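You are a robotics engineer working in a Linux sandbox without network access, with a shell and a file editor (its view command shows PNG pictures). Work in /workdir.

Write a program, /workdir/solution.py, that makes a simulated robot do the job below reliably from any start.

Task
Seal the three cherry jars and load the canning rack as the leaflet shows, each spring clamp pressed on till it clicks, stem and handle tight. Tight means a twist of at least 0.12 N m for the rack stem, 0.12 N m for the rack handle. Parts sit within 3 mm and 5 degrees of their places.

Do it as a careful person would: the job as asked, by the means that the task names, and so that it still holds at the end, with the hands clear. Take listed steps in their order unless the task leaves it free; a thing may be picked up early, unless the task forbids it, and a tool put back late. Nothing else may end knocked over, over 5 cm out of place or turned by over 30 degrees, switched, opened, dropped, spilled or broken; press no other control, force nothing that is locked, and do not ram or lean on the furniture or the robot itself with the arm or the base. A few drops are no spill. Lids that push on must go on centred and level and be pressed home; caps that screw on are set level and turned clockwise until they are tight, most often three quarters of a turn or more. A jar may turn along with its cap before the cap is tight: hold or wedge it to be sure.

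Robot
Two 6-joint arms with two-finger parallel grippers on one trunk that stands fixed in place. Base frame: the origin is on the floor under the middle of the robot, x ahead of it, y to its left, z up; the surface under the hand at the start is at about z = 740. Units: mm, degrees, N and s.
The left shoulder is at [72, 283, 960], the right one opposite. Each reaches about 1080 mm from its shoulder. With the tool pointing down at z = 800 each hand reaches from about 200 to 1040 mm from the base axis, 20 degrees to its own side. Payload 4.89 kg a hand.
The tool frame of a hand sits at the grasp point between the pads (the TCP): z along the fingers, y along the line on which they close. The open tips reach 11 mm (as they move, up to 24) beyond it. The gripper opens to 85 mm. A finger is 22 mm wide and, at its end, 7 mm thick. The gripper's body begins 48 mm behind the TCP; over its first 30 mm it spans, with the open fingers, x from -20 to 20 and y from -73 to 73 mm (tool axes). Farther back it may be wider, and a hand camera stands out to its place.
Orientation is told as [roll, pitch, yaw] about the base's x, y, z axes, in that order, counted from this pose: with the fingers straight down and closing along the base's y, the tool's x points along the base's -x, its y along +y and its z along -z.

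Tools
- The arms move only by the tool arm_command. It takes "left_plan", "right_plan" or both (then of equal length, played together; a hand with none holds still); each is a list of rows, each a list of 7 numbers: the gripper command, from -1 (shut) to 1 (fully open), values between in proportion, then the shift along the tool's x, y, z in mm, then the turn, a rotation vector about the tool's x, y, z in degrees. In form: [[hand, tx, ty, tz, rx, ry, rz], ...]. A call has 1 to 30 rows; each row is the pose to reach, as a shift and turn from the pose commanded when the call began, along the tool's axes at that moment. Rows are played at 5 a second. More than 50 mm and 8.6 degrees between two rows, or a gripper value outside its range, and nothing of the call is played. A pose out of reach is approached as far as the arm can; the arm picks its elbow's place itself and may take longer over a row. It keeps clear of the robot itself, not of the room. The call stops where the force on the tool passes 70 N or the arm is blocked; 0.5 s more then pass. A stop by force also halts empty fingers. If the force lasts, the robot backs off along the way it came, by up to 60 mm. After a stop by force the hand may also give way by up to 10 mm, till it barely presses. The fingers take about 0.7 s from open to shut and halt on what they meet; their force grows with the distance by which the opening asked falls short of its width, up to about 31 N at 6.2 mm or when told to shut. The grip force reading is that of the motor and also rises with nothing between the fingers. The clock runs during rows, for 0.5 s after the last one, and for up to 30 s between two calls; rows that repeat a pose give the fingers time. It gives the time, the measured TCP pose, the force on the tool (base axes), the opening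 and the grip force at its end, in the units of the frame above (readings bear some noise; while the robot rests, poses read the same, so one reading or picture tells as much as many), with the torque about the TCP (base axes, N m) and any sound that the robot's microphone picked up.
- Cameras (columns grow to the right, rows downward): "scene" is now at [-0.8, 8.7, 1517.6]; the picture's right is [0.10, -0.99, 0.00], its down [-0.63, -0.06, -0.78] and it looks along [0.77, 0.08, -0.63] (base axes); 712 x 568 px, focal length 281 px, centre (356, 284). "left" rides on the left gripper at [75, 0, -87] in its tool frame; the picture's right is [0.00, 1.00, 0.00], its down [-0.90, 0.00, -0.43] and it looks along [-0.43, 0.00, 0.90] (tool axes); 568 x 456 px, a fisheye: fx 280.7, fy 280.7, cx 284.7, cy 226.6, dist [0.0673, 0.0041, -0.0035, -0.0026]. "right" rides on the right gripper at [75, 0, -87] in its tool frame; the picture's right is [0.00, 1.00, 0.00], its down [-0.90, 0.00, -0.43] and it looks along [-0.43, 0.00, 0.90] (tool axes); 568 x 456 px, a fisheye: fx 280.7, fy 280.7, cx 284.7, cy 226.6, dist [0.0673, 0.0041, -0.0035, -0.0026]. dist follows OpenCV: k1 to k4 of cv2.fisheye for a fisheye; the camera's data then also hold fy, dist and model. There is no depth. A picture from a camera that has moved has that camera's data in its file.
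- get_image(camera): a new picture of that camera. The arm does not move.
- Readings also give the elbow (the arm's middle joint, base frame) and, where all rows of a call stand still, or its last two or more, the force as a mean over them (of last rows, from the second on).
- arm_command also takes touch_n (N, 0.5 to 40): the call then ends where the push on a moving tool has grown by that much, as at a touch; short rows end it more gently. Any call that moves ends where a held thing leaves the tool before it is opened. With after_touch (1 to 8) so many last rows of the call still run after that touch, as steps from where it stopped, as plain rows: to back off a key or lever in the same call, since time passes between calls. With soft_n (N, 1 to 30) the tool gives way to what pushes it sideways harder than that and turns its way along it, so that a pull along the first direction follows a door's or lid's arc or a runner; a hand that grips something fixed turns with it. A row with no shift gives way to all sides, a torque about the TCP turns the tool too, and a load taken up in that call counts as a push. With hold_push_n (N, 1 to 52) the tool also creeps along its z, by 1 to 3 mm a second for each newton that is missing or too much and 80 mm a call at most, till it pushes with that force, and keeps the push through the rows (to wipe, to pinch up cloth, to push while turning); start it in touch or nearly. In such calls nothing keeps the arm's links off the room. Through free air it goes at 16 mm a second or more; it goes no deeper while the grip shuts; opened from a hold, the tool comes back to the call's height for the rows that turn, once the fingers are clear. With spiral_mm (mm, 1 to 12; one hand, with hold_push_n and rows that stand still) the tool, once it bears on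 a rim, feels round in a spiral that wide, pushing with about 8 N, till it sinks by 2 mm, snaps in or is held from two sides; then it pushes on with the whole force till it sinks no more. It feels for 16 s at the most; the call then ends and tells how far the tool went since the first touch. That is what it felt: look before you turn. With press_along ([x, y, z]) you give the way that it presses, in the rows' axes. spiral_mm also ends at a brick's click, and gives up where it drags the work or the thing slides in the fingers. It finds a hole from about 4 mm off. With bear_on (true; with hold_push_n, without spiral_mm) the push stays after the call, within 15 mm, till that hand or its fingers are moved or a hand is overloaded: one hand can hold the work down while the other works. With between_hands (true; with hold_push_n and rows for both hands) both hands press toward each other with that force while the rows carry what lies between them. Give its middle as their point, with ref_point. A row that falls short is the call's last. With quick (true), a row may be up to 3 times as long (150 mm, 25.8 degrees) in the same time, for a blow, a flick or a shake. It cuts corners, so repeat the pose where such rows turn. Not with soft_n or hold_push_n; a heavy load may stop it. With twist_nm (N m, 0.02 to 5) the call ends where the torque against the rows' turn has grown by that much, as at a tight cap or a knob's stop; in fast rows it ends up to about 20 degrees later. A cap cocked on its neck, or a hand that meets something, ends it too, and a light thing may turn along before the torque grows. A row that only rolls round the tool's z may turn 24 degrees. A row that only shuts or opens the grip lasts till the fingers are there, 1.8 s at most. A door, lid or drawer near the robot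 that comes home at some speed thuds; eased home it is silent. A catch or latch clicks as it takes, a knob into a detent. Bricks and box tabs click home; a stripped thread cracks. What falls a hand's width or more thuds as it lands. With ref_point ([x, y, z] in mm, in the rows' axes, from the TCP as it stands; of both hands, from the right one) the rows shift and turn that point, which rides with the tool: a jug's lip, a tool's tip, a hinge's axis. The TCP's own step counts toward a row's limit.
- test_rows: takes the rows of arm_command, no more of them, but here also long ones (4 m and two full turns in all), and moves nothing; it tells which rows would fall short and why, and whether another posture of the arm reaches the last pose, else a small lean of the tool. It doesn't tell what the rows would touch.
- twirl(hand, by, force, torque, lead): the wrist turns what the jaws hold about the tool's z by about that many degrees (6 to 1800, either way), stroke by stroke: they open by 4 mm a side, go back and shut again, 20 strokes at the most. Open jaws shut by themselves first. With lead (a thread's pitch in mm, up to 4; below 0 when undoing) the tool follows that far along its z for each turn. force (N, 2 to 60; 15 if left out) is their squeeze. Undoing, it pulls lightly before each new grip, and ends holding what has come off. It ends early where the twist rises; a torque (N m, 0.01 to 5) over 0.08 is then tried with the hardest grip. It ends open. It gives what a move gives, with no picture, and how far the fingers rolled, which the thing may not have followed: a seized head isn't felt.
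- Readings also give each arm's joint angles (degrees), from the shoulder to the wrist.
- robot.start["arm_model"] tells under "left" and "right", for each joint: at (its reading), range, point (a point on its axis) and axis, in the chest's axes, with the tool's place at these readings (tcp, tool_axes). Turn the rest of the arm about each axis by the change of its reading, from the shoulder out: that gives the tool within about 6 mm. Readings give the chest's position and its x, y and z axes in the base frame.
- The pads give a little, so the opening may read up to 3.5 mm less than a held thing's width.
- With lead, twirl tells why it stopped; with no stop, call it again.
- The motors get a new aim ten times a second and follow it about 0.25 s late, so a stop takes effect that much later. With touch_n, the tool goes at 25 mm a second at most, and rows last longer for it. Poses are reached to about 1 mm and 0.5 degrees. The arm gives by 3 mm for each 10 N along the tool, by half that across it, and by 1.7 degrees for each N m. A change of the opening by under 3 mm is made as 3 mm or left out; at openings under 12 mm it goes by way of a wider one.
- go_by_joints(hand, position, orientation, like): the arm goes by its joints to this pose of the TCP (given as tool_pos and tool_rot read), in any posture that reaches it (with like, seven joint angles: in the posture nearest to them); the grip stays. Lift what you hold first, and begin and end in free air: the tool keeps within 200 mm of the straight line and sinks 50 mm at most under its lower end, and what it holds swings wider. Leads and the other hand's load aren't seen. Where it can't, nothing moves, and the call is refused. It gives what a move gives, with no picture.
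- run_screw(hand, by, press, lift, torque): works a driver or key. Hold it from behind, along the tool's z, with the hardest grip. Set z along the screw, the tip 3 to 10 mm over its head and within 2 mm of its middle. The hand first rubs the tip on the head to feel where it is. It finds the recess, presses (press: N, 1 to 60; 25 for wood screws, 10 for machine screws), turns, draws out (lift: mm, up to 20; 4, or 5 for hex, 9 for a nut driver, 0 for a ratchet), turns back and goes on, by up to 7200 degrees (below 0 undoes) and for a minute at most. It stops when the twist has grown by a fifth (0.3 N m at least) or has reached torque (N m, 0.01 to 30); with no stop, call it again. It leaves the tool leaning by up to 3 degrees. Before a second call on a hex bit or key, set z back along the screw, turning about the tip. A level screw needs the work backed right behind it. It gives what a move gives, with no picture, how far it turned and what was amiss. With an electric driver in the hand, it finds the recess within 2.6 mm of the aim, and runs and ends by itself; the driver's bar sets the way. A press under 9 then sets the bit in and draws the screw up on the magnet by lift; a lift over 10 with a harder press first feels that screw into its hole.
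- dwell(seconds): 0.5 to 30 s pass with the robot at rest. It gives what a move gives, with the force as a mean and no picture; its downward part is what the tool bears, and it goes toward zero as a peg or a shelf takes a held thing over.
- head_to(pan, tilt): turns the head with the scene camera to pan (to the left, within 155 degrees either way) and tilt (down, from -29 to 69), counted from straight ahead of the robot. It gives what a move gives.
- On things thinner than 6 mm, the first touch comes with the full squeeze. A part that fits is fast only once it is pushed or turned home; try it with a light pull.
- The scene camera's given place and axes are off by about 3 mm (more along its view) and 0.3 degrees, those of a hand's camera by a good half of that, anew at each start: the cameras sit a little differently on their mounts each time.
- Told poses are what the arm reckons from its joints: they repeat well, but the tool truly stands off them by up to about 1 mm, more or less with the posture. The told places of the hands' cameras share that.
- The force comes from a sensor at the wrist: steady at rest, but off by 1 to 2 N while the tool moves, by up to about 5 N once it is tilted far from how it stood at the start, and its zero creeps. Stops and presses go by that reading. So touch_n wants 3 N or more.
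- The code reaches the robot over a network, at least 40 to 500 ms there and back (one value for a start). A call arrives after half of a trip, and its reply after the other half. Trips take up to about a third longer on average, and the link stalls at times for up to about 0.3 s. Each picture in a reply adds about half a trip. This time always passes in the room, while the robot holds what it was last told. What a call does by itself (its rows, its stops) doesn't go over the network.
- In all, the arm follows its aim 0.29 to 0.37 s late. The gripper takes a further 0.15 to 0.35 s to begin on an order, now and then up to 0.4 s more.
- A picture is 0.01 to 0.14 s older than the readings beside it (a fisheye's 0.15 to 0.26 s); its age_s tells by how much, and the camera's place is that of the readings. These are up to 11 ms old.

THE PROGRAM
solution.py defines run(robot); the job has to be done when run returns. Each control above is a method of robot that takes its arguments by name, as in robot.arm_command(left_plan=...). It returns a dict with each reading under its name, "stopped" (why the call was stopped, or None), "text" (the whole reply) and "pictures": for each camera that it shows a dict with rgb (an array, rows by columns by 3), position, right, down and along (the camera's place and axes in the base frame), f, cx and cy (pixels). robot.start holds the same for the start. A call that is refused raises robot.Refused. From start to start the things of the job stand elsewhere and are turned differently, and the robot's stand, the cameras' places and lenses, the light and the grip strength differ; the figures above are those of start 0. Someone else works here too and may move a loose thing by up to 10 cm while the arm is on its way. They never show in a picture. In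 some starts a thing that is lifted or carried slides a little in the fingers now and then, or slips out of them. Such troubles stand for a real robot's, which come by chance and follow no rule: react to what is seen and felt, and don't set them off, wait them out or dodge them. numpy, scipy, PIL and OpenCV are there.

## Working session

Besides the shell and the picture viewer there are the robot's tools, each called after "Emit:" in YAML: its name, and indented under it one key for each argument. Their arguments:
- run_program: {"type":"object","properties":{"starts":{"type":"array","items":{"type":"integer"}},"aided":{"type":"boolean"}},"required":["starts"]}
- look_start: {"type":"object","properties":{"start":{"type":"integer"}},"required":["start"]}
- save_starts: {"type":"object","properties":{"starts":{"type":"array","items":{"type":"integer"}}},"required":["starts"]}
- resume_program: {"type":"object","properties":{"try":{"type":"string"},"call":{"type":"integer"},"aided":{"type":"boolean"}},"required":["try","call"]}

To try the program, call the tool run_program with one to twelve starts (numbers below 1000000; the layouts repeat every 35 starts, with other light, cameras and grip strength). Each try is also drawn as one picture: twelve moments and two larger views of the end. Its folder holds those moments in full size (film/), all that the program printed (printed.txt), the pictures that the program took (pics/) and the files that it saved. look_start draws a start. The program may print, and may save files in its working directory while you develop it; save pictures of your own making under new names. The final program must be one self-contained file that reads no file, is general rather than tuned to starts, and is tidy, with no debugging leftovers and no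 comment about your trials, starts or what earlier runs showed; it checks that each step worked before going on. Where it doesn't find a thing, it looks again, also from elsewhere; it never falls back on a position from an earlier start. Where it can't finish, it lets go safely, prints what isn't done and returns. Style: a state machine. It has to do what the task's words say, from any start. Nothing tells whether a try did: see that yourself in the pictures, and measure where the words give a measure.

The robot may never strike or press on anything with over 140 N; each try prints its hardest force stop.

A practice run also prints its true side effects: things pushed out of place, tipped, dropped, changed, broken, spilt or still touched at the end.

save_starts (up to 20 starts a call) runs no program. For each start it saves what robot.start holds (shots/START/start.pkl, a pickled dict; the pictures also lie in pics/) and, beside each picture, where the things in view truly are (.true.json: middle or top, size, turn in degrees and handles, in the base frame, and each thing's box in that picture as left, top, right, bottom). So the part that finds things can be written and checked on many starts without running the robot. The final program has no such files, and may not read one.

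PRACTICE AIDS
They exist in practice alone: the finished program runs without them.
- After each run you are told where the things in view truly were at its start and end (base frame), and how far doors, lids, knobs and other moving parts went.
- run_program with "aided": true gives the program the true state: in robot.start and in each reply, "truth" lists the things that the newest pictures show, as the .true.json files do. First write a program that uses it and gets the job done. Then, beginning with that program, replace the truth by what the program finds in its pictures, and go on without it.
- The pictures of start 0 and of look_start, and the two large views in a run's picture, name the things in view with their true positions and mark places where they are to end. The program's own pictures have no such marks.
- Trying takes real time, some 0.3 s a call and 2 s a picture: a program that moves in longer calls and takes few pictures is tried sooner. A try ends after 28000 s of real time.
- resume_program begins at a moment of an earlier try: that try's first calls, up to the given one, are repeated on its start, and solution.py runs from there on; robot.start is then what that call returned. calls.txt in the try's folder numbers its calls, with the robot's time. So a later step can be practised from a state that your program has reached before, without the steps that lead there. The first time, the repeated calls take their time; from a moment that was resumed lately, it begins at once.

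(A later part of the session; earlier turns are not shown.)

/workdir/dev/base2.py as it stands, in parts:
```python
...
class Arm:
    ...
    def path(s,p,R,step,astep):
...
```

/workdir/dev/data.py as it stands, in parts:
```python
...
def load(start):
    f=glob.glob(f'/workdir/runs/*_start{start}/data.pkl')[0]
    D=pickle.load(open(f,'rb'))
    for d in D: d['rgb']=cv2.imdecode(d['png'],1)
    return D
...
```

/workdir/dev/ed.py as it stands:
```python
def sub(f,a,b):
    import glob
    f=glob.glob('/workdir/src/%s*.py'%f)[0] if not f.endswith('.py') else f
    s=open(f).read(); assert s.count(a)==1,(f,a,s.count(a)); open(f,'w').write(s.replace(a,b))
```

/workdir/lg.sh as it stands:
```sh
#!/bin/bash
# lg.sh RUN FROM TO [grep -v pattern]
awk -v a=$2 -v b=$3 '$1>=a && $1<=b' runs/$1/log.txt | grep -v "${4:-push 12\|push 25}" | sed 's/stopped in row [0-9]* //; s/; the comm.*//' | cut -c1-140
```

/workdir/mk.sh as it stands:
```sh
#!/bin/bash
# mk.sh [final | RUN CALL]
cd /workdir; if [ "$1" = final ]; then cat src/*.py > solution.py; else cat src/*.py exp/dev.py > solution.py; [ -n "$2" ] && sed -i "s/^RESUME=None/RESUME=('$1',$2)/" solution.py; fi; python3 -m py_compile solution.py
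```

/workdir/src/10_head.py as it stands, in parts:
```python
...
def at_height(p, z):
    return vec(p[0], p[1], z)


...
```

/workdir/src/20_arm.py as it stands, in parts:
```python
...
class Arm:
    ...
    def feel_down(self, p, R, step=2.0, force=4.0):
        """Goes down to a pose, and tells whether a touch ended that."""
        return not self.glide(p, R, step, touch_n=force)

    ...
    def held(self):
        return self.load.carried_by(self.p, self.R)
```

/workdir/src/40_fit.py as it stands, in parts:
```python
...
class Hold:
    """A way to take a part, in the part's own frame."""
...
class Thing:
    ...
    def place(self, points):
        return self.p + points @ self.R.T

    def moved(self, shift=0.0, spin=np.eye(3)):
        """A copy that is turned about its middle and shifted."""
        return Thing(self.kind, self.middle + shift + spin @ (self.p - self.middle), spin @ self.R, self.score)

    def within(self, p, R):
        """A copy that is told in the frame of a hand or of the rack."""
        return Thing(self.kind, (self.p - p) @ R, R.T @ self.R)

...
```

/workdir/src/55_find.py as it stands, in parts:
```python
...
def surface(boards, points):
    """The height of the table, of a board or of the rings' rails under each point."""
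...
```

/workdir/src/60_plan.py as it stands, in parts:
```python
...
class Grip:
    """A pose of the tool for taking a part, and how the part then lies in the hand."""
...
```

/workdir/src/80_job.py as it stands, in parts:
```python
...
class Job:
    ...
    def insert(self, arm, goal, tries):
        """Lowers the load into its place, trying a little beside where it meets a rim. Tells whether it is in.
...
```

Emit:
resume_program:
  try: "024_start19"
  call: 189
  aided: true

```text
start 19: the program ran to its end; ended at 365 s after 11 calls; force stops 0; side effects: none; picture: runs/025_start19/film.png
truly, at the start (base frame, mm): canning rack middle [806.0, 57.0, 752.0], turned -94.0 degrees; cherry jar middle [653.0, 437.0, 781.0], turned -7.0 degrees; rubber ring middle [721.0, 355.0, 757.0], turned 180.0 degrees; glass lid middle [725.0, 267.0, 753.0], turned -90.0 degrees; cherry jar middle [831.0, 460.0, 785.0], turned 75.0 degrees; rubber ring middle [821.0, 355.0, 757.0], turned 180.0 degrees; glass lid middle [822.0, 245.0, 753.0], turned -173.0 degrees; cherry jar middle [949.0, 446.0, 785.0], turned 158.0 degrees; rubber ring middle [921.0, 355.0, 757.0], turned 180.0 degrees; glass lid middle [916.0, 217.0, 752.0], turned -6.0 degrees; retainer wheel middle [731.0, -303.0, 754.0], turned -45.0 degrees; spring clamp middle [732.0, -98.0, 753.0], turned 117.0 degrees; spring clamp middle [819.0, -187.0, 755.0], turned -38.0 degrees; spring clamp middle [826.0, -128.0, 755.0], turned 164.0 degrees; rack stem middle [925.0, -160.0, 802.0], turned -90.0 degrees; rack handle middle [1052.0, -362.0, 756.0], turned -109.0 degrees
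truly, at the end (base frame, mm): canning rack middle [605.0, 58.0, 752.0], turned -155.0 degrees; cherry jar middle [653.0, 437.0, 781.0], turned -7.0 degrees; rubber ring middle [722.0, 355.0, 757.0], turned 176.0 degrees; glass lid middle [725.0, 267.0, 753.0], turned -90.0 degrees; cherry jar middle [831.0, 460.0, 785.0], turned 75.0 degrees; rubber ring middle [821.0, 355.0, 757.0], turned 180.0 degrees; glass lid middle [822.0, 245.0, 753.0], turned -173.0 degrees; cherry jar middle [949.0, 446.0, 785.0], turned 158.0 degrees; rubber ring middle [921.0, 355.0, 757.0], turned 180.0 degrees; glass lid middle [916.0, 217.0, 752.0], turned -6.0 degrees; retainer wheel middle [731.0, -303.0, 754.0], turned -45.0 degrees; spring clamp middle [732.0, -98.0, 753.0], turned 117.0 degrees; spring clamp middle [819.0, -187.0, 755.0], turned -38.0 degrees; spring clamp middle [826.0, -128.0, 755.0], turned 164.0 degrees; rack stem middle [605.0, 58.0, 806.0], turned -95.0 degrees; rack handle middle [1052.0, -362.0, 756.0], turned -109.0 degrees
entre': [821.0, 355.0, 757.0], 'size': [64.0, 56.0, 2.0], 'yaw': 180.0, 'tilt': 0, 'foot_top_z': [756.0, 758.0]}, {'name': 'rubber ring', 'centre': [921.0, 355.0, 757.0], 'size': [64.0, 56.0, 2.0], 'yaw': 180.0, 'tilt': 0, 'foot_top_
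w13 [681.2 356.  781.5] op 12.8 0.1 [ 0.8  0.8 -0.2]  [{'name': 'rubber ring', 'centre': [721.0, 355.0, 757.0], 'size': [64.0, 56.0, 2.0], 'yaw': 180.0, 'tilt': 0, 'foot_top_z': [756.0, 758.0]}, {'name': 'rubber ring', 'centre': [821.0, 355.0, 757.0], 'size': [64.0, 56.0, 2.0], 'yaw': 180.0, 'tilt': 0, 'foot_top_z': [756.0, 758.0]}, {'name': 'rubber ring', 'centre': [921.0, 355.0, 757.0], 'size': [64.0, 56.0, 2.0], 'yaw': 180.0, 'tilt': 0, 'foot_top_
w9 [681.2 356.  781.5] op 9.6 0.1 [0.8 0.9 0.1]  [{'name': 'rubber ring', 'centre': [721.0, 355.0, 759.0], 'size': [64.0, 56.0, 2.0], 'yaw': 178.0, 'tilt': 4, 'foot_top_z': [755.0, 762.0]}, {'name': 'rubber ring', 'centre': [821.0, 355.0, 757.0], 'size': [64.0, 56.0, 2.0], 'yaw': 180.0, 'tilt': 0, 'foot_top_z': [756.0, 758.0]}, {'name': 'rubber ring', 'centre': [921.0, 355.0, 757.0], 'size': [64.0, 56.0, 2.0], 'yaw': 180.0, 'tilt': 0, 'foot_top_
w6 [681.2 356.  781.5] op 5.5 0.1 [ 0.8  0.8 -0.1]  [{'name': 'rubber ring', 'centre': [721.0, 355.0, 760.0], 'size': [64.0, 56.0, 2.0], 'yaw': 176.0, 'tilt': 7, 'foot_top_z': [755.0, 765.0]}, {'name': 'rubber ring', 'centre': [821.0, 355.0, 757.0], 'size': [64.0, 56.0, 2.0], 'yaw': 180.0, 'tilt': 0, 'foot_top_z': [756.0, 758.0]}, {'name': 'rubber ring', 'centre': [921.0, 355.0, 757.0], 'size': [64.0, 56.0, 2.0], 'yaw': 180.0, 'tilt': 0, 'foot_top_
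w0 [681.2 356.  781.5] op 0.0 33.8 [ 0.6  0.8 -0.1]  [{'name': 'rubber ring', 'centre': [721.0, 355.0, 759.0], 'size': [64.0, 56.0, 2.0], 'yaw': 176.0, 'tilt': 5, 'foot_top_z': [755.0, 763.0]}, {'name': 'rubber ring', 'centre': [821.0, 355.0, 757.0], 'size': [64.0, 56.0, 2.0], 'yaw': 180.0, 'tilt': 0, 'foot_top_z': [756.0, 758.0]}, {'name': 'rubber ring', 'centre': [921.0, 355.0, 757.0], 'size': [64.0, 56.0, 2.0], 'yaw': 180.0, 'tilt': 0, 'foot_top_
up [681.1 355.8 801.3] op 0.0 33.3 [ 0.3  0.  -1.2]  [{'name': 'rubber ring', 'centre': [722.0, 355.0, 757.0], 'size': [64.0, 56.0, 2.0], 'yaw': 176.0, 'tilt': 0, 'foot_top_z': [756.0, 758.0]}, {'name': 'rubber ring', 'centre': [821.0, 355.0, 757.0], 'size': [64.0, 56.0, 2.0], 'yaw': 180.0, 'tilt': 0, 'foot_top_z': [756.0, 758.0]}, {'name': 'rubber ring', 'centre': [921.0, 355.0, 757.0], 'size': [64.0, 56.0, 2.0], 'yaw': 180.0, 'tilt': 0, 'foot_top_
```

```bash
cd /workdir && cat dev/ed.py && cat > /tmp/e.py <<'E'
import sys; sys.path.insert(0,'/workdir/dev')
from ed import sub
sub('45',"[Hold((43.5, 0, 1), 10, (4.5, -0.3), (Y,), gap=6, lean=12)]","[Hold((43.5, 0, 1), 10, (4.5, -0.3, -2.5, -5), (Y,), gap=6, lean=12, gropes=True)]")
sub('40',"""    asides: tuple = (0,) ""","""    gropes: bool = False        # whether the fingers go on toward the best depth until they touch what the part lies on
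    asides: tuple = (0,) """)
sub('60',"""    load: Thing
    cost: float
""","""    load: Thing
    cost: float
    further: float      # how much deeper the fingers may feel their way
""")
sub('60',"""                        found.append(Grip(hold, p + aside * closing, R, held.within(p, R), cost))""",
"""                        further = hold.gropes * (hold.depths[0] - depth)
                        found.append(Grip(hold, p + aside * closing, R, held.within(p, R), cost, further))""")
sub('70',"""        flat = thing.kind is RING and thing.p[2] < surface(self.boards, thing.p) + 3
        if arm.feel_down(grip.p - 4 * flat * Z,""","""        if arm.feel_down(grip.p - grip.further * Z,""")
sub('60',"""    thing = thing.moved(place - at_height(thing.middle, thing.place(thing.kind.skin)[:, 2].min()))
""","""    foot = thing.place(thing.kind.skin)[:, 2].min() - (6 if load.kind is RING else 0)     # the fingers reach below a ring
    thing = thing.moved(place - at_height(thing.middle, foot))
""")
sub('80',"hold_push_n=20)","hold_push_n=30)")
sub('80',"TIGHT = 0.3 ","TIGHT = 0.25")
E
python3 /tmp/e.py && ./mk.sh
```

```text
def sub(f,a,b):
    import glob
    f=glob.glob('/workdir/src/%s*.py'%f)[0] if not f.endswith('.py') else f
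    s=open(f).read(); assert s.count(a)==1,(f,a,s.count(a)); open(f,'w').write(s.replace(a,b))
```

Emit:
run_program:
  starts: [70,71,72,73,74,75,76,77,78,79,80,81]
  aided: true

```text
start 70: the program ran to its end; ended at 1475 s after 938 calls; force stops 0; side effects: none; picture: runs/026_start70/film.png
truly, at the start (base frame, mm): canning rack middle [864.0, 11.0, 752.0], turned 154.0 degrees; cherry jar middle [754.0, 498.0, 767.0], turned 176.0 degrees; rubber ring middle [771.0, 305.0, 757.0], turned 180.0 degrees; glass lid middle [786.0, 190.0, 753.0], turned -147.0 degrees; cherry jar middle [875.0, 390.0, 785.0], turned -90.0 degrees; rubber ring middle [871.0, 305.0, 757.0], turned 180.0 degrees; glass lid middle [875.0, 217.0, 753.0], turned -90.0 degrees; cherry jar middle [1011.0, 426.0, 785.0], turned -115.0 degrees; rubber ring middle [971.0, 305.0, 757.0], turned 180.0 degrees; glass lid middle [955.0, 214.0, 753.0], turned -18.0 degrees; retainer wheel middle [792.0, -338.0, 754.0], turned -88.0 degrees; spring clamp middle [756.0, -211.0, 768.0], turned -88.0 degrees; spring clamp middle [950.0, -409.0, 755.0], turned 94.0 degrees; spring clamp middle [1001.0, -414.0, 754.0], turned -71.0 degrees; rack stem middle [966.0, -205.0, 802.0], turned -88.0 degrees; rack handle middle [938.0, -260.0, 764.0], turned 24.0 degrees
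truly, at the end (base frame, mm): canning rack middle [652.0, 10.0, 752.0], turned 95.0 degrees; cherry jar middle [628.0, -40.0, 784.0], turned 91.0 degrees; rubber ring middle [618.0, 57.0, 814.0], turned 125.0 degrees; glass lid middle [620.0, 54.0, 821.0], turned -159.0 degrees; cherry jar middle [621.0, 54.0, 784.0], turned -107.0 degrees; rubber ring middle [627.0, -44.0, 814.0], turned -118.0 degrees; glass lid middle [628.0, -41.0, 821.0], turned -60.0 degrees; cherry jar middle [706.0, 14.0, 784.0], turned -117.0 degrees; rubber ring middle [710.0, 14.0, 814.0], turned 7.0 degrees; glass lid middle [707.0, 14.0, 821.0], turned -57.0 degrees; retainer wheel middle [652.0, 10.0, 844.0], turned -86.0 degrees; spring clamp middle [621.0, 54.0, 820.0], turned 35.0 degrees; spring clamp middle [628.0, -40.0, 820.0], turned -145.0 degrees; spring clamp middle [706.0, 14.0, 820.0], turned -145.0 degrees; rack stem middle [652.0, 10.0, 806.0], turned -83.0 degrees; rack handle middle [652.0, 10.0, 867.0], turned 32.0 degrees
While laying the rings on: the ring does not sit right.
While putting the wheel on: the fingers did not close on the wheel.

start 71: the program ran to its end; ended at 1539 s after 913 calls; force stops 0; side effects: none; picture: runs/026_start71/film.png
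truly, at the start (base frame, mm): canning rack middle [781.0, 13.0, 752.0], turned -106.0 degrees; cherry jar middle [678.0, 419.0, 785.0], turned 79.0 degrees; rubber ring middle [721.0, 305.0, 757.0], turned 180.0 degrees; glass lid middle [725.0, 217.0, 753.0], turned -90.0 degrees; cherry jar middle [788.0, 390.0, 785.0], turned 38.0 degrees; rubber ring middle [821.0, 305.0, 757.0], turned 180.0 degrees; glass lid middle [825.0, 217.0, 753.0], turned -90.0 degrees; cherry jar middle [950.0, 493.0, 767.0], turned 7.0 degrees; rubber ring middle [921.0, 305.0, 757.0], turned 180.0 degrees; glass lid middle [910.0, 212.0, 753.0], turned 51.0 degrees; retainer wheel middle [742.0, -336.0, 754.0], turned -63.0 degrees; spring clamp middle [706.0, -231.0, 755.0], turned 3.0 degrees; spring clamp middle [959.0, -344.0, 755.0], turned 116.0 degrees; spring clamp middle [836.0, -146.0, 751.0], turned 133.0 degrees; rack stem middle [925.0, -210.0, 802.0], turned -90.0 degrees; rack handle middle [875.0, -288.0, 764.0], turned -20.0 degrees
truly, at the end (base frame, mm): canning rack middle [606.0, 9.0, 752.0], turned -159.0 degrees; cherry jar middle [587.0, 60.0, 784.0], turned 47.0 degrees; rubber ring middle [586.0, 63.0, 814.0], turned 111.0 degrees; glass lid middle [588.0, 59.0, 821.0], turned -42.0 degrees; cherry jar middle [571.0, -34.0, 784.0], turned 63.0 degrees; rubber ring middle [569.0, -36.0, 814.0], turned -128.0 degrees; glass lid middle [571.0, -35.0, 821.0], turned -124.0 degrees; cherry jar middle [660.0, 0.0, 784.0], turned -69.0 degrees; rubber ring middle [664.0, 0.0, 814.0], turned -11.0 degrees; glass lid middle [660.0, 0.0, 821.0], turned 52.0 degrees; retainer wheel middle [607.0, 10.0, 844.0], turned 23.0 degrees; spring clamp middle [587.0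, 60.0, 820.0], turned 21.0 degrees; spring clamp middle [660.0, 0.0, 820.0], turned -158.0 degrees; spring clamp middle [571.0, -34.0, 820.0], turned -159.0 degrees; rack stem middle [606.0, 9.0, 806.0], turned -100.0 degrees; rack handle middle [606.0, 9.0, 867.0], turned -39.0 degrees

start 72: the program ran to its end; ended at 431 s after 237 calls; force stops 0; side effects: none; picture: runs/026_start72/film.png
truly, at the start (base frame, mm): canning rack middle [834.0, -64.0, 752.0], turned -98.0 degrees; cherry jar middle [737.0, 145.0, 785.0], turned 176.0 degrees; rubber ring middle [721.0, 255.0, 757.0], turned 180.0 degrees; glass lid middle [596.0, 302.0, 745.0], turned -84.0 degrees; cherry jar middle [822.0, 377.0, 785.0], turned -90.0 degrees; rubber ring middle [821.0, 255.0, 757.0], turned 180.0 degrees; glass lid middle [825.0, 167.0, 753.0], turned -90.0 degrees; cherry jar middle [990.0, 365.0, 782.0], turned -40.0 degrees; rubber ring middle [921.0, 255.0, 757.0], turned 180.0 degrees; glass lid middle [925.0, 114.0, 751.0], turned 170.0 degrees; retainer wheel middle [701.0, -388.0, 754.0], turned -96.0 degrees; spring clamp middle [756.0, -258.0, 755.0], turned -106.0 degrees; spring clamp middle [840.0, -354.0, 755.0], turned 160.0 degrees; spring clamp middle [979.0, -350.0, 754.0], turned -138.0 degrees; rack stem middle [925.0, -260.0, 802.0], turned -90.0 degrees; rack handle middle [932.0, -457.0, 764.0], turned -5.0 degrees
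truly, at the end (base frame, mm): canning rack middle [602.0, -41.0, 752.0], turned -154.0 degrees; cherry jar middle [737.0, 145.0, 785.0], turned 176.0 degrees; rubber ring middle [721.0, 255.0, 757.0], turned 180.0 degrees; glass lid middle [596.0, 302.0, 745.0], turned -84.0 degrees; cherry jar middle [822.0, 377.0, 785.0], turned -90.0 degrees; rubber ring middle [821.0, 255.0, 757.0], turned 180.0 degrees; glass lid middle [825.0, 167.0, 753.0], turned -90.0 degrees; cherry jar middle [990.0, 365.0, 782.0], turned -40.0 degrees; rubber ring middle [921.0, 255.0, 757.0], turned 180.0 degrees; retainer wheel middle [701.0, -388.0, 754.0], turned -96.0 degrees; spring clamp middle [756.0, -258.0, 755.0], turned -106.0 degrees; spring clamp middle [840.0, -354.0, 755.0], turned 160.0 degrees; spring clamp middle [979.0, -350.0, 754.0], turned -138.0 degrees; rack stem middle [941.0, -144.0, 750.0], turned -6.0 degrees; rack handle middle [932.0, -457.0, 764.0], turned -5.0 degrees
truly, parts that move: kitchen door lever turns from 0 (shut) to 40 (open) degrees: -0 at the start, -0 to -0 on the way, -0 at the end
While setting the stem on the rack: the stem slipped out of the fingers.
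While setting the stem on the rack: there is no room to take the stem.
While setting the stem on the rack: there is no room to take the stem.
While setting the stem on the rack: there is no room to take the stem.
While setting the stem on the rack: there is no room to take the stem.
While setting the stem on the rack: there is no room to take the stem.
Not done: setting the stem on the rack, screwing the stem tight, seating the jars, laying the rings on, putting the lids on, setting the clamps on, pressing the clamps home, putting the wheel on, setting the handle on, screwing the handle tight, checking the loaded rack

start 73: the program ran to its end; ended at 1702 s after 1022 calls; force stops 0; side effects: none; picture: runs/026_start73/film.png
truly, at the start (base frame, mm): canning rack middle [838.0, -50.0, 752.0], turned -72.0 degrees; cherry jar middle [584.0, 364.0, 777.0], turned -172.0 degrees; rubber ring middle [721.0, 255.0, 757.0], turned 180.0 degrees; glass lid middle [725.0, 167.0, 753.0], turned -90.0 degrees; cherry jar middle [848.0, 337.0, 785.0], turned -171.0 degrees; rubber ring middle [821.0, 255.0, 757.0], turned 180.0 degrees; glass lid middle [811.0, 129.0, 753.0], turned 62.0 degrees; cherry jar middle [960.0, 344.0, 785.0], turned 50.0 degrees; rubber ring middle [921.0, 255.0, 757.0], turned 180.0 degrees; glass lid middle [928.0, 130.0, 753.0], turned -13.0 degrees; retainer wheel middle [723.0, -449.0, 754.0], turned 106.0 degrees; spring clamp middle [639.0, -318.0, 747.0], turned 168.0 degrees; spring clamp middle [799.0, -279.0, 766.0], turned 102.0 degrees; spring clamp middle [925.0, -313.0, 755.0], turned 158.0 degrees; rack stem middle [925.0, -260.0, 802.0], turned -90.0 degrees; rack handle middle [911.0, -209.0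, 764.0], turned 4.0 degrees
truly, at the end (base frame, mm): canning rack middle [603.0, -44.0, 752.0], turned -40.0 degrees; cherry jar middle [567.0, -87.0, 784.0], turned -159.0 degrees; rubber ring middle [565.0, -90.0, 814.0], turned -130.0 degrees; glass lid middle [567.0, -87.0, 821.0], turned -109.0 degrees; cherry jar middle [657.0, -54.0, 784.0], turned -177.0 degrees; rubber ring middle [662.0, -54.0, 814.0], turned -9.0 degrees; glass lid middle [658.0, -54.0, 821.0], turned 66.0 degrees; cherry jar middle [584.0, 7.0, 784.0], turned 3.0 degrees; rubber ring middle [581.0, 11.0, 814.0], turned 112.0 degrees; glass lid middle [583.0, 7.0, 821.0], turned -8.0 degrees; retainer wheel middle [604.0, -44.0, 844.0], turned 80.0 degrees; spring clamp middle [567.0, -87.0, 820.0], turned 141.0 degrees; spring clamp middle [657.0, -54.0, 820.0], turned 141.0 degrees; spring clamp middle [584.0, 7.0, 820.0], turned 141.0 degrees; rack stem middle [603.0, -44.0, 806.0], turned -100.0 degrees; rack handle middle [603.0, -44.0, 867.0], turned -10.0 degrees
While setting the rack within reach: the rack slipped out of the fingers.
While setting the clamps on: the clamp slipped out of the fingers.

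start 74: the program ran to its end; ended at 1048 s after 614 calls; force stops 0; side effects: none; picture: runs/026_start74/film.png
truly, at the start (base frame, mm): canning rack middle [826.0, 13.0, 752.0], turned 11.0 degrees; cherry jar middle [531.0, 371.0, 777.0], turned 87.0 degrees; rubber ring middle [721.0, 305.0, 757.0], turned 180.0 degrees; glass lid middle [734.0, 187.0, 753.0], turned -37.0 degrees; cherry jar middle [806.0, 416.0, 785.0], turned 27.0 degrees; rubber ring middle [821.0, 305.0, 757.0], turned 180.0 degrees; glass lid middle [828.0, 183.0, 753.0], turned -27.0 degrees; cherry jar middle [925.0, 390.0, 785.0], turned -90.0 degrees; rubber ring middle [921.0, 305.0, 757.0], turned 180.0 degrees; glass lid middle [925.0, 217.0, 753.0], turned -90.0 degrees; retainer wheel middle [754.0, -329.0, 754.0], turned 89.0 degrees; spring clamp middle [697.0, -176.0, 755.0], turned -159.0 degrees; spring clamp middle [770.0, -210.0, 768.0], turned -90.0 degrees; spring clamp middle [982.0, -320.0, 752.0], turned 92.0 degrees; rack stem middle [925.0, -210.0, 802.0], turned -90.0 degrees; rack handle middle [955.0, -431.0, 757.0], turned -159.0 degrees
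truly, at the end (base frame, mm): canning rack middle [606.0, 12.0, 752.0], turned -30.0 degrees; cherry jar middle [578.0, 59.0, 784.0], turned 66.0 degrees; rubber ring middle [721.0, 305.0, 757.0], turned 180.0 degrees; glass lid middle [734.0, 187.0, 753.0], turned -37.0 degrees; cherry jar middle [579.0, -35.0, 784.0], turned 58.0 degrees; rubber ring middle [821.0, 305.0, 757.0], turned 180.0 degrees; glass lid middle [828.0, 183.0, 753.0], turned -27.0 degrees; cherry jar middle [660.0, 12.0, 784.0], turned -89.0 degrees; rubber ring middle [577.0, 63.0, 814.0], turned 120.0 degrees; glass lid middle [925.0, 217.0, 753.0], turned -90.0 degrees; retainer wheel middle [754.0, -329.0, 754.0], turned 89.0 degrees; spring clamp middle [697.0, -176.0, 755.0], turned -159.0 degrees; spring clamp middle [770.0, -210.0, 768.0], turned -90.0 degrees; spring clamp middle [982.0, -320.0, 752.0], turned 92.0 degrees; rack stem middle [606.0, 12.0, 806.0], turned -85.0 degrees; rack handle middle [955.0, -431.0, 757.0], turned -159.0 degrees
While laying the rings on: the fingers met something beside the ring.
While laying the rings on: the fingers met something beside the ring.
While laying the rings on: the fingers met something beside the ring.
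While laying the rings on: the fingers met something beside the ring.
While laying the rings on: the fingers met something beside the ring.
While laying the rings on: the fingers met something beside the ring.
While laying the rings on: the fingers met something beside the ring.
While laying the rings on: the fingers met something beside the ring.
While laying the rings on: the fingers met something beside the ring.
While laying the rings on: the fingers met something beside the ring.
While laying the rings on: the fingers met something beside the ring.
Not done: laying the rings on, putting the lids on, setting the clamps on, pressing the clamps home, putting the wheel on, setting the handle on, screwing the handle tight, checking the loaded rack

start 75: the program ran to its end; ended at 1969 s after 1109 calls; force stops 0; side effects: none; picture: runs/026_start75/film.png
truly, at the start (base frame, mm): canning rack middle [885.0, 99.0, 752.0], turned 4.0 degrees; cherry jar middle [618.0, 464.0, 777.0], turned -130.0 degrees; rubber ring middle [771.0, 405.0, 757.0], turned 180.0 degrees; glass lid middle [775.0, 317.0, 753.0], turned -90.0 degrees; cherry jar middle [845.0, 534.0, 785.0], turned -72.0 degrees; rubber ring middle [871.0, 405.0, 757.0], turned 180.0 degrees; glass lid middle [887.0, 280.0, 753.0], turned -116.0 degrees; cherry jar middle [1038.0, 514.0, 782.0], turned -93.0 degrees; rubber ring middle [971.0, 405.0, 757.0], turned 180.0 degrees; glass lid middle [975.0, 317.0, 753.0], turned -90.0 degrees; retainer wheel middle [764.0, -276.0, 754.0], turned 135.0 degrees; spring clamp middle [803.0, -156.0, 755.0], turned 1.0 degrees; spring clamp middle [919.0, -183.0, 755.0], turned -60.0 degrees; spring clamp middle [831.0, -55.0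, 754.0], turned 127.0 degrees; rack stem middle [975.0, -110.0, 802.0], turned -90.0 degrees; rack handle middle [988.0, -306.0, 764.0], turned 131.0 degrees
truly, at the end (base frame, mm): canning rack middle [655.0, 111.0, 752.0], turned -49.0 degrees; cherry jar middle [644.0, 164.0, 784.0], turned -174.0 degrees; rubber ring middle [644.0, 169.0, 814.0], turned 101.0 degrees; glass lid middle [644.0, 165.0, 821.0], turned -20.0 degrees; cherry jar middle [614.0, 74.0, 784.0], turned -134.0 degrees; rubber ring middle [611.0, 71.0, 814.0], turned -138.0 degrees; glass lid middle [707.0, 94.0, 821.0], turned -122.0 degrees; cherry jar middle [707.0, 94.0, 784.0], turned -117.0 degrees; rubber ring middle [711.0, 92.0, 814.0], turned -18.0 degrees; glass lid middle [613.0, 74.0, 821.0], turned -111.0 degrees; retainer wheel middle [655.0, 111.0, 844.0], turned 132.0 degrees; spring clamp middle [614.0, 74.0, 820.0], turned 12.0 degrees; spring clamp middle [707.0, 94.0, 820.0], turned 11.0 degrees; spring clamp middle [644.0, 164.0, 820.0], turned -169.0 degrees; rack stem middle [655.0, 111.0, 806.0], turned -129.0 degrees; rack handle middle [655.0, 111.0, 867.0], turned 122.0 degrees
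While laying the rings on: the fingers met something beside the ring.
While putting the lids on: the lid slipped out of the fingers.
While putting the wheel on: the wheel does not sit right.

start 76: the program ran to its end; ended at 1292 s after 769 calls; force stops 0; side effects: none; picture: runs/026_start76/film.png
truly, at the start (base frame, mm): canning rack middle [827.0, 24.0, 752.0], turned -98.0 degrees; cherry jar middle [700.0, 451.0, 785.0], turned -128.0 degrees; rubber ring middle [719.0, 346.0, 757.0], turned 180.0 degrees; glass lid middle [723.0, 258.0, 753.0], turned -90.0 degrees; cherry jar middle [823.0, 431.0, 785.0], turned -90.0 degrees; rubber ring middle [819.0, 346.0, 757.0], turned 180.0 degrees; glass lid middle [809.0, 231.0, 753.0], turned -149.0 degrees; cherry jar middle [960.0, 469.0, 785.0], turned 3.0 degrees; rubber ring middle [919.0, 346.0, 757.0], turned 180.0 degrees; glass lid middle [907.0, 221.0, 753.0], turned 54.0 degrees; retainer wheel middle [764.0, -345.0, 754.0], turned 81.0 degrees; spring clamp middle [715.0, -160.0, 768.0], turned -90.0 degrees; spring clamp middle [770.0, -160.0, 768.0], turned -90.0 degrees; spring clamp middle [910.0, -225.0, 755.0], turned -29.0 degrees; rack stem middle [925.0, -160.0, 802.0], turned -90.0 degrees; rack handle middle [912.0, -317.0, 764.0], turned 31.0 degrees
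truly, at the end (base frame, mm): canning rack middle [601.0, 57.0, 752.0], turned -147.0 degrees; cherry jar middle [570.0, 102.0, 784.0], turned -147.0 degrees; rubber ring middle [569.0, 105.0, 814.0], turned 120.0 degrees; glass lid middle [570.0, 102.0, 821.0], turned -49.0 degrees; cherry jar middle [575.0, 7.0, 784.0], turned -60.0 degrees; rubber ring middle [573.0, 4.0, 814.0], turned -118.0 degrees; glass lid middle [574.0, 7.0, 821.0], turned -148.0 degrees; cherry jar middle [655.0, 59.0, 784.0], turned 3.0 degrees; rubber ring middle [659.0, 59.0, 814.0], turned 3.0 degrees; glass lid middle [654.0, 60.0, 821.0], turned 26.0 degrees; retainer wheel middle [600.0, 57.0, 844.0], turned 88.0 degrees; spring clamp middle [570.0, 102.0, 820.0], turned -148.0 degrees; spring clamp middle [575.0, 7.0, 820.0], turned -147.0 degrees; spring clamp middle [655.0, 59.0, 820.0], turned 32.0 degrees; rack stem middle [601.0, 57.0, 806.0], turned -87.0 degrees; rack handle middle [601.0, 57.0, 867.0], turned 13.0 degrees

start 77: the program ran to its end; ended at 1917 s after 1091 calls; force stops 0; side effects: none; picture: runs/026_start77/film.png
truly, at the start (base frame, mm): canning rack middle [776.0, 59.0, 752.0], turned 81.0 degrees; cherry jar middle [691.0, 468.0, 785.0], turned 115.0 degrees; rubber ring middle [721.0, 355.0, 757.0], turned 180.0 degrees; glass lid middle [730.0, 238.0, 753.0], turned -141.0 degrees; cherry jar middle [791.0, 468.0, 785.0], turned 25.0 degrees; rubber ring middle [821.0, 355.0, 757.0], turned 180.0 degrees; glass lid middle [820.0, 230.0, 753.0], turned 160.0 degrees; cherry jar middle [892.0, 429.0, 785.0], turned -94.0 degrees; rubber ring middle [921.0, 355.0, 757.0], turned 180.0 degrees; glass lid middle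 [921.0, 220.0, 752.0], turned 167.0 degrees; retainer wheel middle [701.0, -328.0, 754.0], turned -130.0 degrees; spring clamp middle [698.0, -93.0, 755.0], turned 19.0 degrees; spring clamp middle [867.0, -195.0, 755.0], turned 81.0 degrees; spring clamp middle [884.0, -103.0, 755.0], turned 34.0 degrees; rack stem middle [916.0, -158.0, 802.0], turned -98.0 degrees; rack handle middle [931.0, -301.0, 764.0], turned -145.0 degrees
truly, at the end (base frame, mm): canning rack middle [596.0, 65.0, 752.0], turned 75.0 degrees; cherry jar middle [558.0, 26.0, 784.0], turned 119.0 degrees; rubber ring middle [581.0, 123.0, 814.0], turned 107.0 degrees; glass lid middle [557.0, 26.0, 821.0], turned -164.0 degrees; cherry jar middle [650.0, 52.0, 784.0], turned 24.0 degrees; rubber ring middle [554.0, 23.0, 814.0], turned -137.0 degrees; glass lid middle [650.0, 52.0, 821.0], turned 178.0 degrees; cherry jar middle [581.0, 118.0, 784.0], turned -136.0 degrees; rubber ring middle [653.0, 51.0, 814.0], turned -13.0 degrees; glass lid middle [582.0, 118.0, 821.0], turned 176.0 degrees; retainer wheel middle [596.0, 65.0, 844.0], turned -103.0 degrees; spring clamp middle [650.0, 52.0, 820.0], turned -44.0 degrees; spring clamp middle [581.0, 118.0, 820.0], turned -44.0 degrees; spring clamp middle [558.0, 26.0, 820.0], turned 136.0 degrees; rack stem middle [596.0, 65.0, 806.0], turned -106.0 degrees; rack handle middle [596.0, 65.0, 867.0], turned -148.0 degrees
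While laying the rings on: the fingers met something beside the ring.
While laying the rings on: the fingers met something beside the ring.
While laying the rings on: the ring slipped out of the fingers.
While setting the clamps on: the clamp is no longer where it was.
While setting the clamps on: the clamp is no longer where it was.
While setting the clamps on: the clamp is no longer where it was.
While setting the clamps on: the clamp is no longer where it was.

start 78: the program ran to its end; ended at 1890 s after 1104 calls; force stops 0; side effects: none; picture: runs/026_start78/film.png
truly, at the start (base frame, mm): canning rack middle [822.0, 42.0, 752.0], turned 77.0 degrees; cherry jar middle [597.0, 390.0, 777.0], turned -46.0 degrees; rubber ring middle [721.0, 355.0, 757.0], turned 180.0 degrees; glass lid middle [623.0, 477.0, 745.0], turned -96.0 degrees; cherry jar middle [789.0, 443.0, 785.0], turned 78.0 degrees; rubber ring middle [821.0, 355.0, 757.0], turned 180.0 degrees; glass lid middle [810.0, 215.0, 751.0], turned -144.0 degrees; cherry jar middle [964.0, 469.0, 785.0], turned -112.0 degrees; rubber ring middle [921.0, 355.0, 757.0], turned 180.0 degrees; glass lid middle [933.0, 228.0, 753.0], turned 119.0 degrees; retainer wheel middle [700.0, -330.0, 754.0], turned 97.0 degrees; spring clamp middle [714.0, -128.0, 755.0], turned 146.0 degrees; spring clamp middle [856.0, -349.0, 755.0], turned -104.0 degrees; spring clamp middle [863.0, -235.0, 755.0], turned 96.0 degrees; rack stem middle [925.0, -160.0, 802.0], turned -90.0 degrees; rack handle middle [883.0, -107.0, 764.0], turned -167.0 degrees
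truly, at the end (base frame, mm): canning rack middle [606.0, 62.0, 752.0], turned 69.0 degrees; cherry jar middle [563.0, 26.0, 784.0], turned -51.0 degrees; rubber ring middle [661.0, 42.0, 814.0], turned -20.0 degrees; glass lid middle [596.0, 116.0, 821.0], turned -114.0 degrees; cherry jar middle [596.0, 116.0, 784.0], turned 33.0 degrees; rubber ring middle [596.0, 120.0, 814.0], turned 99.0 degrees; glass lid middle [563.0, 26.0, 821.0], turned -157.0 degrees; cherry jar middle [657.0, 44.0, 784.0], turned -138.0 degrees; rubber ring middle [561.0, 24.0, 814.0], turned -140.0 degrees; glass lid middle [658.0, 43.0, 821.0], turned 79.0 degrees; retainer wheel middle [606.0, 62.0, 844.0], turned 69.0 degrees; spring clamp middle [657.0, 44.0, 820.0], turned 130.0 degrees; spring clamp middle [563.0, 26.0, 820.0], turned -50.0 degrees; spring clamp middle [596.0, 116.0, 820.0], turned -51.0 degrees; rack stem middle [606.0, 62.0, 806.0], turned -110.0 degrees; rack handle middle [606.0, 62.0, 867.0], turned 171.0 degrees
While laying the rings on: the ring slipped out of the fingers.
While laying the rings on: the fingers met something beside the ring.
While setting the clamps on: there is no room to put the clamp down.
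While setting the clamps on: there is no room to put the clamp down.
While setting the clamps on: the clamp is no longer where it was.
While setting the clamps on: the fingers met something beside the clamp.

start 79: the program ran to its end; ended at 2747 s after 1557 calls; force stops 0; side effects: none; picture: runs/026_start79/film.png
truly, at the start (base frame, mm): canning rack middle [840.0, -40.0, 752.0], turned -166.0 degrees; cherry jar middle [712.0, 344.0, 785.0], turned -74.0 degrees; rubber ring middle [721.0, 255.0, 757.0], turned 180.0 degrees; glass lid middle [725.0, 167.0, 753.0], turned -90.0 degrees; cherry jar middle [810.0, 372.0, 785.0], turned -111.0 degrees; rubber ring middle [821.0, 255.0, 757.0], turned 180.0 degrees; glass lid middle [825.0, 167.0, 753.0], turned -90.0 degrees; cherry jar middle [918.0, 402.0, 781.0], turned 66.0 degrees; rubber ring middle [921.0, 255.0, 757.0], turned 180.0 degrees; glass lid middle [918.0, 145.0, 753.0], turned 63.0 degrees; retainer wheel middle [735.0, -372.0, 754.0], turned 27.0 degrees; spring clamp middle [710.0, -208.0, 768.0], turned -53.0 degrees; spring clamp middle [946.0, -365.0, 755.0], turned 127.0 degrees; spring clamp middle [819.0, -205.0, 755.0], turned 179.0 degrees; rack stem middle [917.0, -243.0, 802.0], turned -91.0 degrees; rack handle middle [962.0, -297.0, 764.0], turned -67.0 degrees
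truly, at the end (base frame, mm): canning rack middle [598.0, -30.0, 752.0], turned -150.0 degrees; cherry jar middle [571.0, -78.0, 784.0], turned -58.0 degrees; rubber ring middle [569.0, -81.0, 814.0], turned -119.0 degrees; glass lid middle [571.0, -79.0, 821.0], turned -98.0 degrees; cherry jar middle [652.0, -30.0, 784.0], turned -113.0 degrees; rubber ring middle [657.0, -30.0, 814.0], turned 1.0 degrees; glass lid middle [653.0, -31.0, 821.0], turned -85.0 degrees; cherry jar middle [571.0, 17.0, 784.0], turned 89.0 degrees; rubber ring middle [569.0, 21.0, 814.0], turned 121.0 degrees; glass lid middle [570.0, 17.0, 821.0], turned 64.0 degrees; retainer wheel middle [735.0, -372.0, 754.0], turned 27.0 degrees; spring clamp middle [571.0, -78.0, 820.0], turned -30.0 degrees; spring clamp middle [437.0, 170.0, 747.0], turned 99.0 degrees; spring clamp middle [652.0, -30.0, 820.0], turned 150.0 degrees; rack stem middle [598.0, -30.0, 806.0], turned -90.0 degrees; rack handle middle [962.0, -297.0, 764.0], turned -67.0 degrees
truly, parts that move: kitchen door lever turns from 0 (shut) to 40 (open) degrees: -0 at the start, -0 to -0 on the way, -0 at the end
While setting the rack within reach: the rack slipped out of the fingers.
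While seating the jars: the jar does not go into its place.
While seating the jars: the jar does not meet the table where it should.
While setting the clamps on: the clamp slipped out of the fingers.
While setting the clamps on: no clamp is to be found.
While setting the clamps on: no clamp is to be found.
While setting the clamps on: no clamp is to be found.
While setting the clamps on: no clamp is to be found.
While setting the clamps on: no clamp is to be found.
Not done: setting the clamps on, pressing the clamps home, putting the wheel on, setting the handle on, screwing the handle tight, checking the loaded rack

start 80: the program ran to its end; ended at 1673 s after 942 calls; force stops 0; side effects: none; picture: runs/026_start80/film.png
truly, at the start (base frame, mm): canning rack middle [785.0, -1.0, 752.0], turned -60.0 degrees; cherry jar middle [597.0, 362.0, 777.0], turned 123.0 degrees; rubber ring middle [721.0, 305.0, 757.0], turned 180.0 degrees; glass lid middle [725.0, 217.0, 753.0], turned -90.0 degrees; cherry jar middle [807.0, 497.0, 767.0], turned -3.0 degrees; rubber ring middle [821.0, 305.0, 757.0], turned 180.0 degrees; glass lid middle [825.0, 217.0, 753.0], turned -90.0 degrees; cherry jar middle [893.0, 495.0, 767.0], turned 10.0 degrees; rubber ring middle [921.0, 305.0, 757.0], turned 180.0 degrees; glass lid middle [925.0, 217.0, 753.0], turned -90.0 degrees; retainer wheel middle [732.0, -392.0, 754.0], turned -81.0 degrees; spring clamp middle [706.0, -207.0, 768.0], turned 86.0 degrees; spring clamp middle [858.0, -211.0, 755.0], turned 92.0 degrees; spring clamp middle [919.0, -387.0, 755.0], turned -27.0 degrees; rack stem middle [925.0, -210.0, 802.0], turned -90.0 degrees; rack handle middle [870.0, -293.0, 764.0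], turned 70.0 degrees
truly, at the end (base frame, mm): canning rack middle [606.0, 12.0, 752.0], turned -34.0 degrees; cherry jar middle [577.0, -34.0, 784.0], turned 138.0 degrees; rubber ring middle [575.0, -39.0, 814.0], turned -123.0 degrees; glass lid middle [577.0, -35.0, 821.0], turned -108.0 degrees; cherry jar middle [661.0, 8.0, 784.0], turned -104.0 degrees; rubber ring middle [665.0, 7.0, 814.0], turned -4.0 degrees; glass lid middle [661.0, 8.0, 821.0], turned -69.0 degrees; cherry jar middle [581.0, 61.0, 784.0], turned 69.0 degrees; rubber ring middle [579.0, 64.0, 814.0], turned 119.0 degrees; glass lid middle [581.0, 61.0, 821.0], turned -92.0 degrees; retainer wheel middle [606.0, 12.0, 844.0], turned -94.0 degrees; spring clamp middle [577.0, -34.0, 820.0], turned 147.0 degrees; spring clamp middle [661.0, 8.0, 820.0], turned -34.0 degrees; spring clamp middle [581.0, 61.0, 820.0], turned -34.0 degrees; rack stem middle [606.0, 12.0, 806.0], turned -93.0 degrees; rack handle middle [606.0, 12.0, 867.0], turned 77.0 degrees
While putting the wheel on: the wheel slipped out of the fingers.

start 81: the program ran to its end; ended at 1317 s after 665 calls; force stops 0; side effects: none; picture: runs/026_start81/film.png
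truly, at the start (base frame, mm): canning rack middle [816.0, 100.0, 752.0], turned 9.0 degrees; cherry jar middle [588.0, 449.0, 777.0], turned -150.0 degrees; rubber ring middle [771.0, 405.0, 757.0], turned 180.0 degrees; glass lid middle [775.0, 317.0, 753.0], turned -90.0 degrees; cherry jar middle [858.0, 487.0, 785.0], turned 83.0 degrees; rubber ring middle [871.0, 405.0, 757.0], turned 180.0 degrees; glass lid middle [875.0, 317.0, 753.0], turned -90.0 degrees; cherry jar middle [983.0, 525.0, 785.0], turned -97.0 degrees; rubber ring middle [971.0, 405.0, 757.0], turned 180.0 degrees; glass lid middle [975.0, 317.0, 753.0], turned -90.0 degrees; retainer wheel middle [812.0, -222.0, 754.0], turned -91.0 degrees; spring clamp middle [747.0, -136.0, 755.0], turned 172.0 degrees; spring clamp middle [1011.0, -190.0, 755.0], turned 144.0 degrees; spring clamp middle [954.0, -293.0, 755.0], turned 178.0 degrees; rack stem middle [973.0, -94.0, 802.0], turned -91.0 degrees; rack handle middle [924.0, -230.0, 764.0], turned -112.0 degrees
truly, at the end (base frame, mm): canning rack middle [654.0, 116.0, 752.0], turned -28.0 degrees; cherry jar middle [625.0, 162.0, 784.0], turned -168.0 degrees; rubber ring middle [622.0, 165.0, 814.0], turned 122.0 degrees; glass lid middle [624.0, 163.0, 821.0], turned 2.0 degrees; cherry jar middle [628.0, 67.0, 784.0], turned 114.0 degrees; rubber ring middle [627.0, 64.0, 814.0], turned -118.0 degrees; glass lid middle [628.0, 66.0, 821.0], turned -97.0 degrees; cherry jar middle [709.0, 118.0, 784.0], turned -101.0 degrees; rubber ring middle [713.0, 117.0, 814.0], turned 2.0 degrees; glass lid middle [708.0, 117.0, 821.0], turned -86.0 degrees; retainer wheel middle [812.0, -222.0, 754.0], turned -91.0 degrees; spring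 clamp middle [747.0, -136.0, 755.0], turned 172.0 degrees; spring clamp middle [1012.0, -190.0, 755.0], turned 145.0 degrees; spring clamp middle [954.0, -293.0, 755.0], turned 178.0 degrees; rack stem middle [654.0, 116.0, 806.0], turned -108.0 degrees; rack handle middle [924.0, -230.0, 764.0], turned -112.0 degrees
While setting the clamps on: the clamp is no longer where it was.
While setting the clamps on: the clamp is no longer where it was.
While setting the clamps on: the clamp is no longer where it was.
While setting the clamps on: the clamp is no longer where it was.
While setting the clamps on: the clamp is no longer where it was.
While setting the clamps on: the fingers did not close on the clamp.
Not done: setting the clamps on, pressing the clamps home, putting the wheel on, setting the handle on, screwing the handle tight, checking the loaded rack
```

```bash
cd /workdir && ls runs/026_start70 && ls runs/026_start70/film | head -20 && tail -3 runs/026_start70/printed.txt; tail -n1 runs/026_start*/log.txt | grep END; du -sh runs; df -h . | tail -1
```

```text
calls.txt
ck.pkl
film
film.png
log.txt
pics
pics.pkl
printed.txt
solution.py
00_0s.png
01_36s.png
02_110s.png
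03_162s.png
04_234s.png
05_334s.png
06_517s.png
07_715s.png
08_880s.png
09_1030s.png
10_1272s.png
11_1475s.png
While laying the rings on: the ring does not sit right.
While putting the wheel on: the fingers did not close on the wheel.
 938 END t 1475 pics 163 cpu 122
 913 END t 1539 pics 150 cpu 116
 237 END t 431 pics 92 cpu 159
1022 END t 1702 pics 175 cpu 157
 614 END t 1048 pics 187 cpu 228
1109 END t 1969 pics 190 cpu 151
 769 END t 1292 pics 128 cpu 92
1091 END t 1917 pics 223 cpu 218
1104 END t 1890 pics 210 cpu 214
1557 END t 2747 pics 496 cpu 592
 942 END t 1673 pics 164 cpu 159
 665 END t 1317 pics 157 cpu 160
2.5G	runs
/dev/vda        252G  4.0G   78G   5% /
```

```bash
cd /workdir && ./lg.sh 026_start74 330 470 'push \|probe' | head -70
```

```text
 335   touch [882.7 304.8 780.1] short 3.4
 335 PRINT While laying the rings on: the fingers met something beside the ring.
 336 == RINGS t 584
 357 stock ri71 ri66 ri64 li66 li61 li60
 359  seen #95 ring [725.5 304.7 756. ] t0 y180 s0.63
 362  seen #96 ring [725.4 304.7 756. ] t0 y-180 s0.65
 362 GRASP ring hold 0 lean 0 cost 12 roll 2
 365   touch [682.  304.7 780.1] short 3.4
 365 PRINT While laying the rings on: the fingers met something beside the ring.
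 366 == RINGS t 638
 387 stock ri67 ri67 ri58 li64 li59 li58
 389  seen #107 ring [826.  304.8 756. ] t0 y180 s0.63
 392  seen #108 ring [825.8 304.8 756. ] t0 y-180 s0.62
 392 GRASP ring hold 0 lean 0 cost 12 roll 1
 395   touch [782.2 304.4 779.9] short 3.2
 395 PRINT While laying the rings on: the fingers met something beside the ring.
 396 == RINGS t 691
 417 stock ri66 ri61 ri57 li65 li64 li51
 419  seen #119 ring [925.8 304.6 756. ] t0 y180 s0.65
 422  seen #120 ring [925.6 304.6 756. ] t0 y-180 s0.65
 422 GRASP ring hold 0 lean 0 cost 12 roll 1
 428  grasped op 10.1 err [-0.  -0.  30.1]
 435 INSERT #122 ring [578.8  59.2 813. ] t0 y120 s0.00 jar [0.9 0.2]
 438   touch [578.8  59.1 812.9] short 5.0
 438  release ring [578.8  59.1 812.9] t0 y120 s0.00 lean 0 F [1.2 0.1 1.2]
 444  confirm #124 ring seated 0.76 [ 0.9  0.  -1.3] free 0.78 [ 0.9 -0.1 -1.6] t1 dyaw -0 rack [606.1  12. ] 120
 444 == RINGS t 768
 448  seen #125 ring [725.7 304.7 756. ] t0 y180 s0.72
 451  seen #126 ring [725.6 304.6 756. ] t0 y180 s0.71
 451 GRASP ring hold 0 lean 0 cost 12 roll 2
 456   touch [682.  305.4 780. ] short 3.3
 456 PRINT While laying the rings on: the fingers met something beside the ring.
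 457 == RINGS t 792
```

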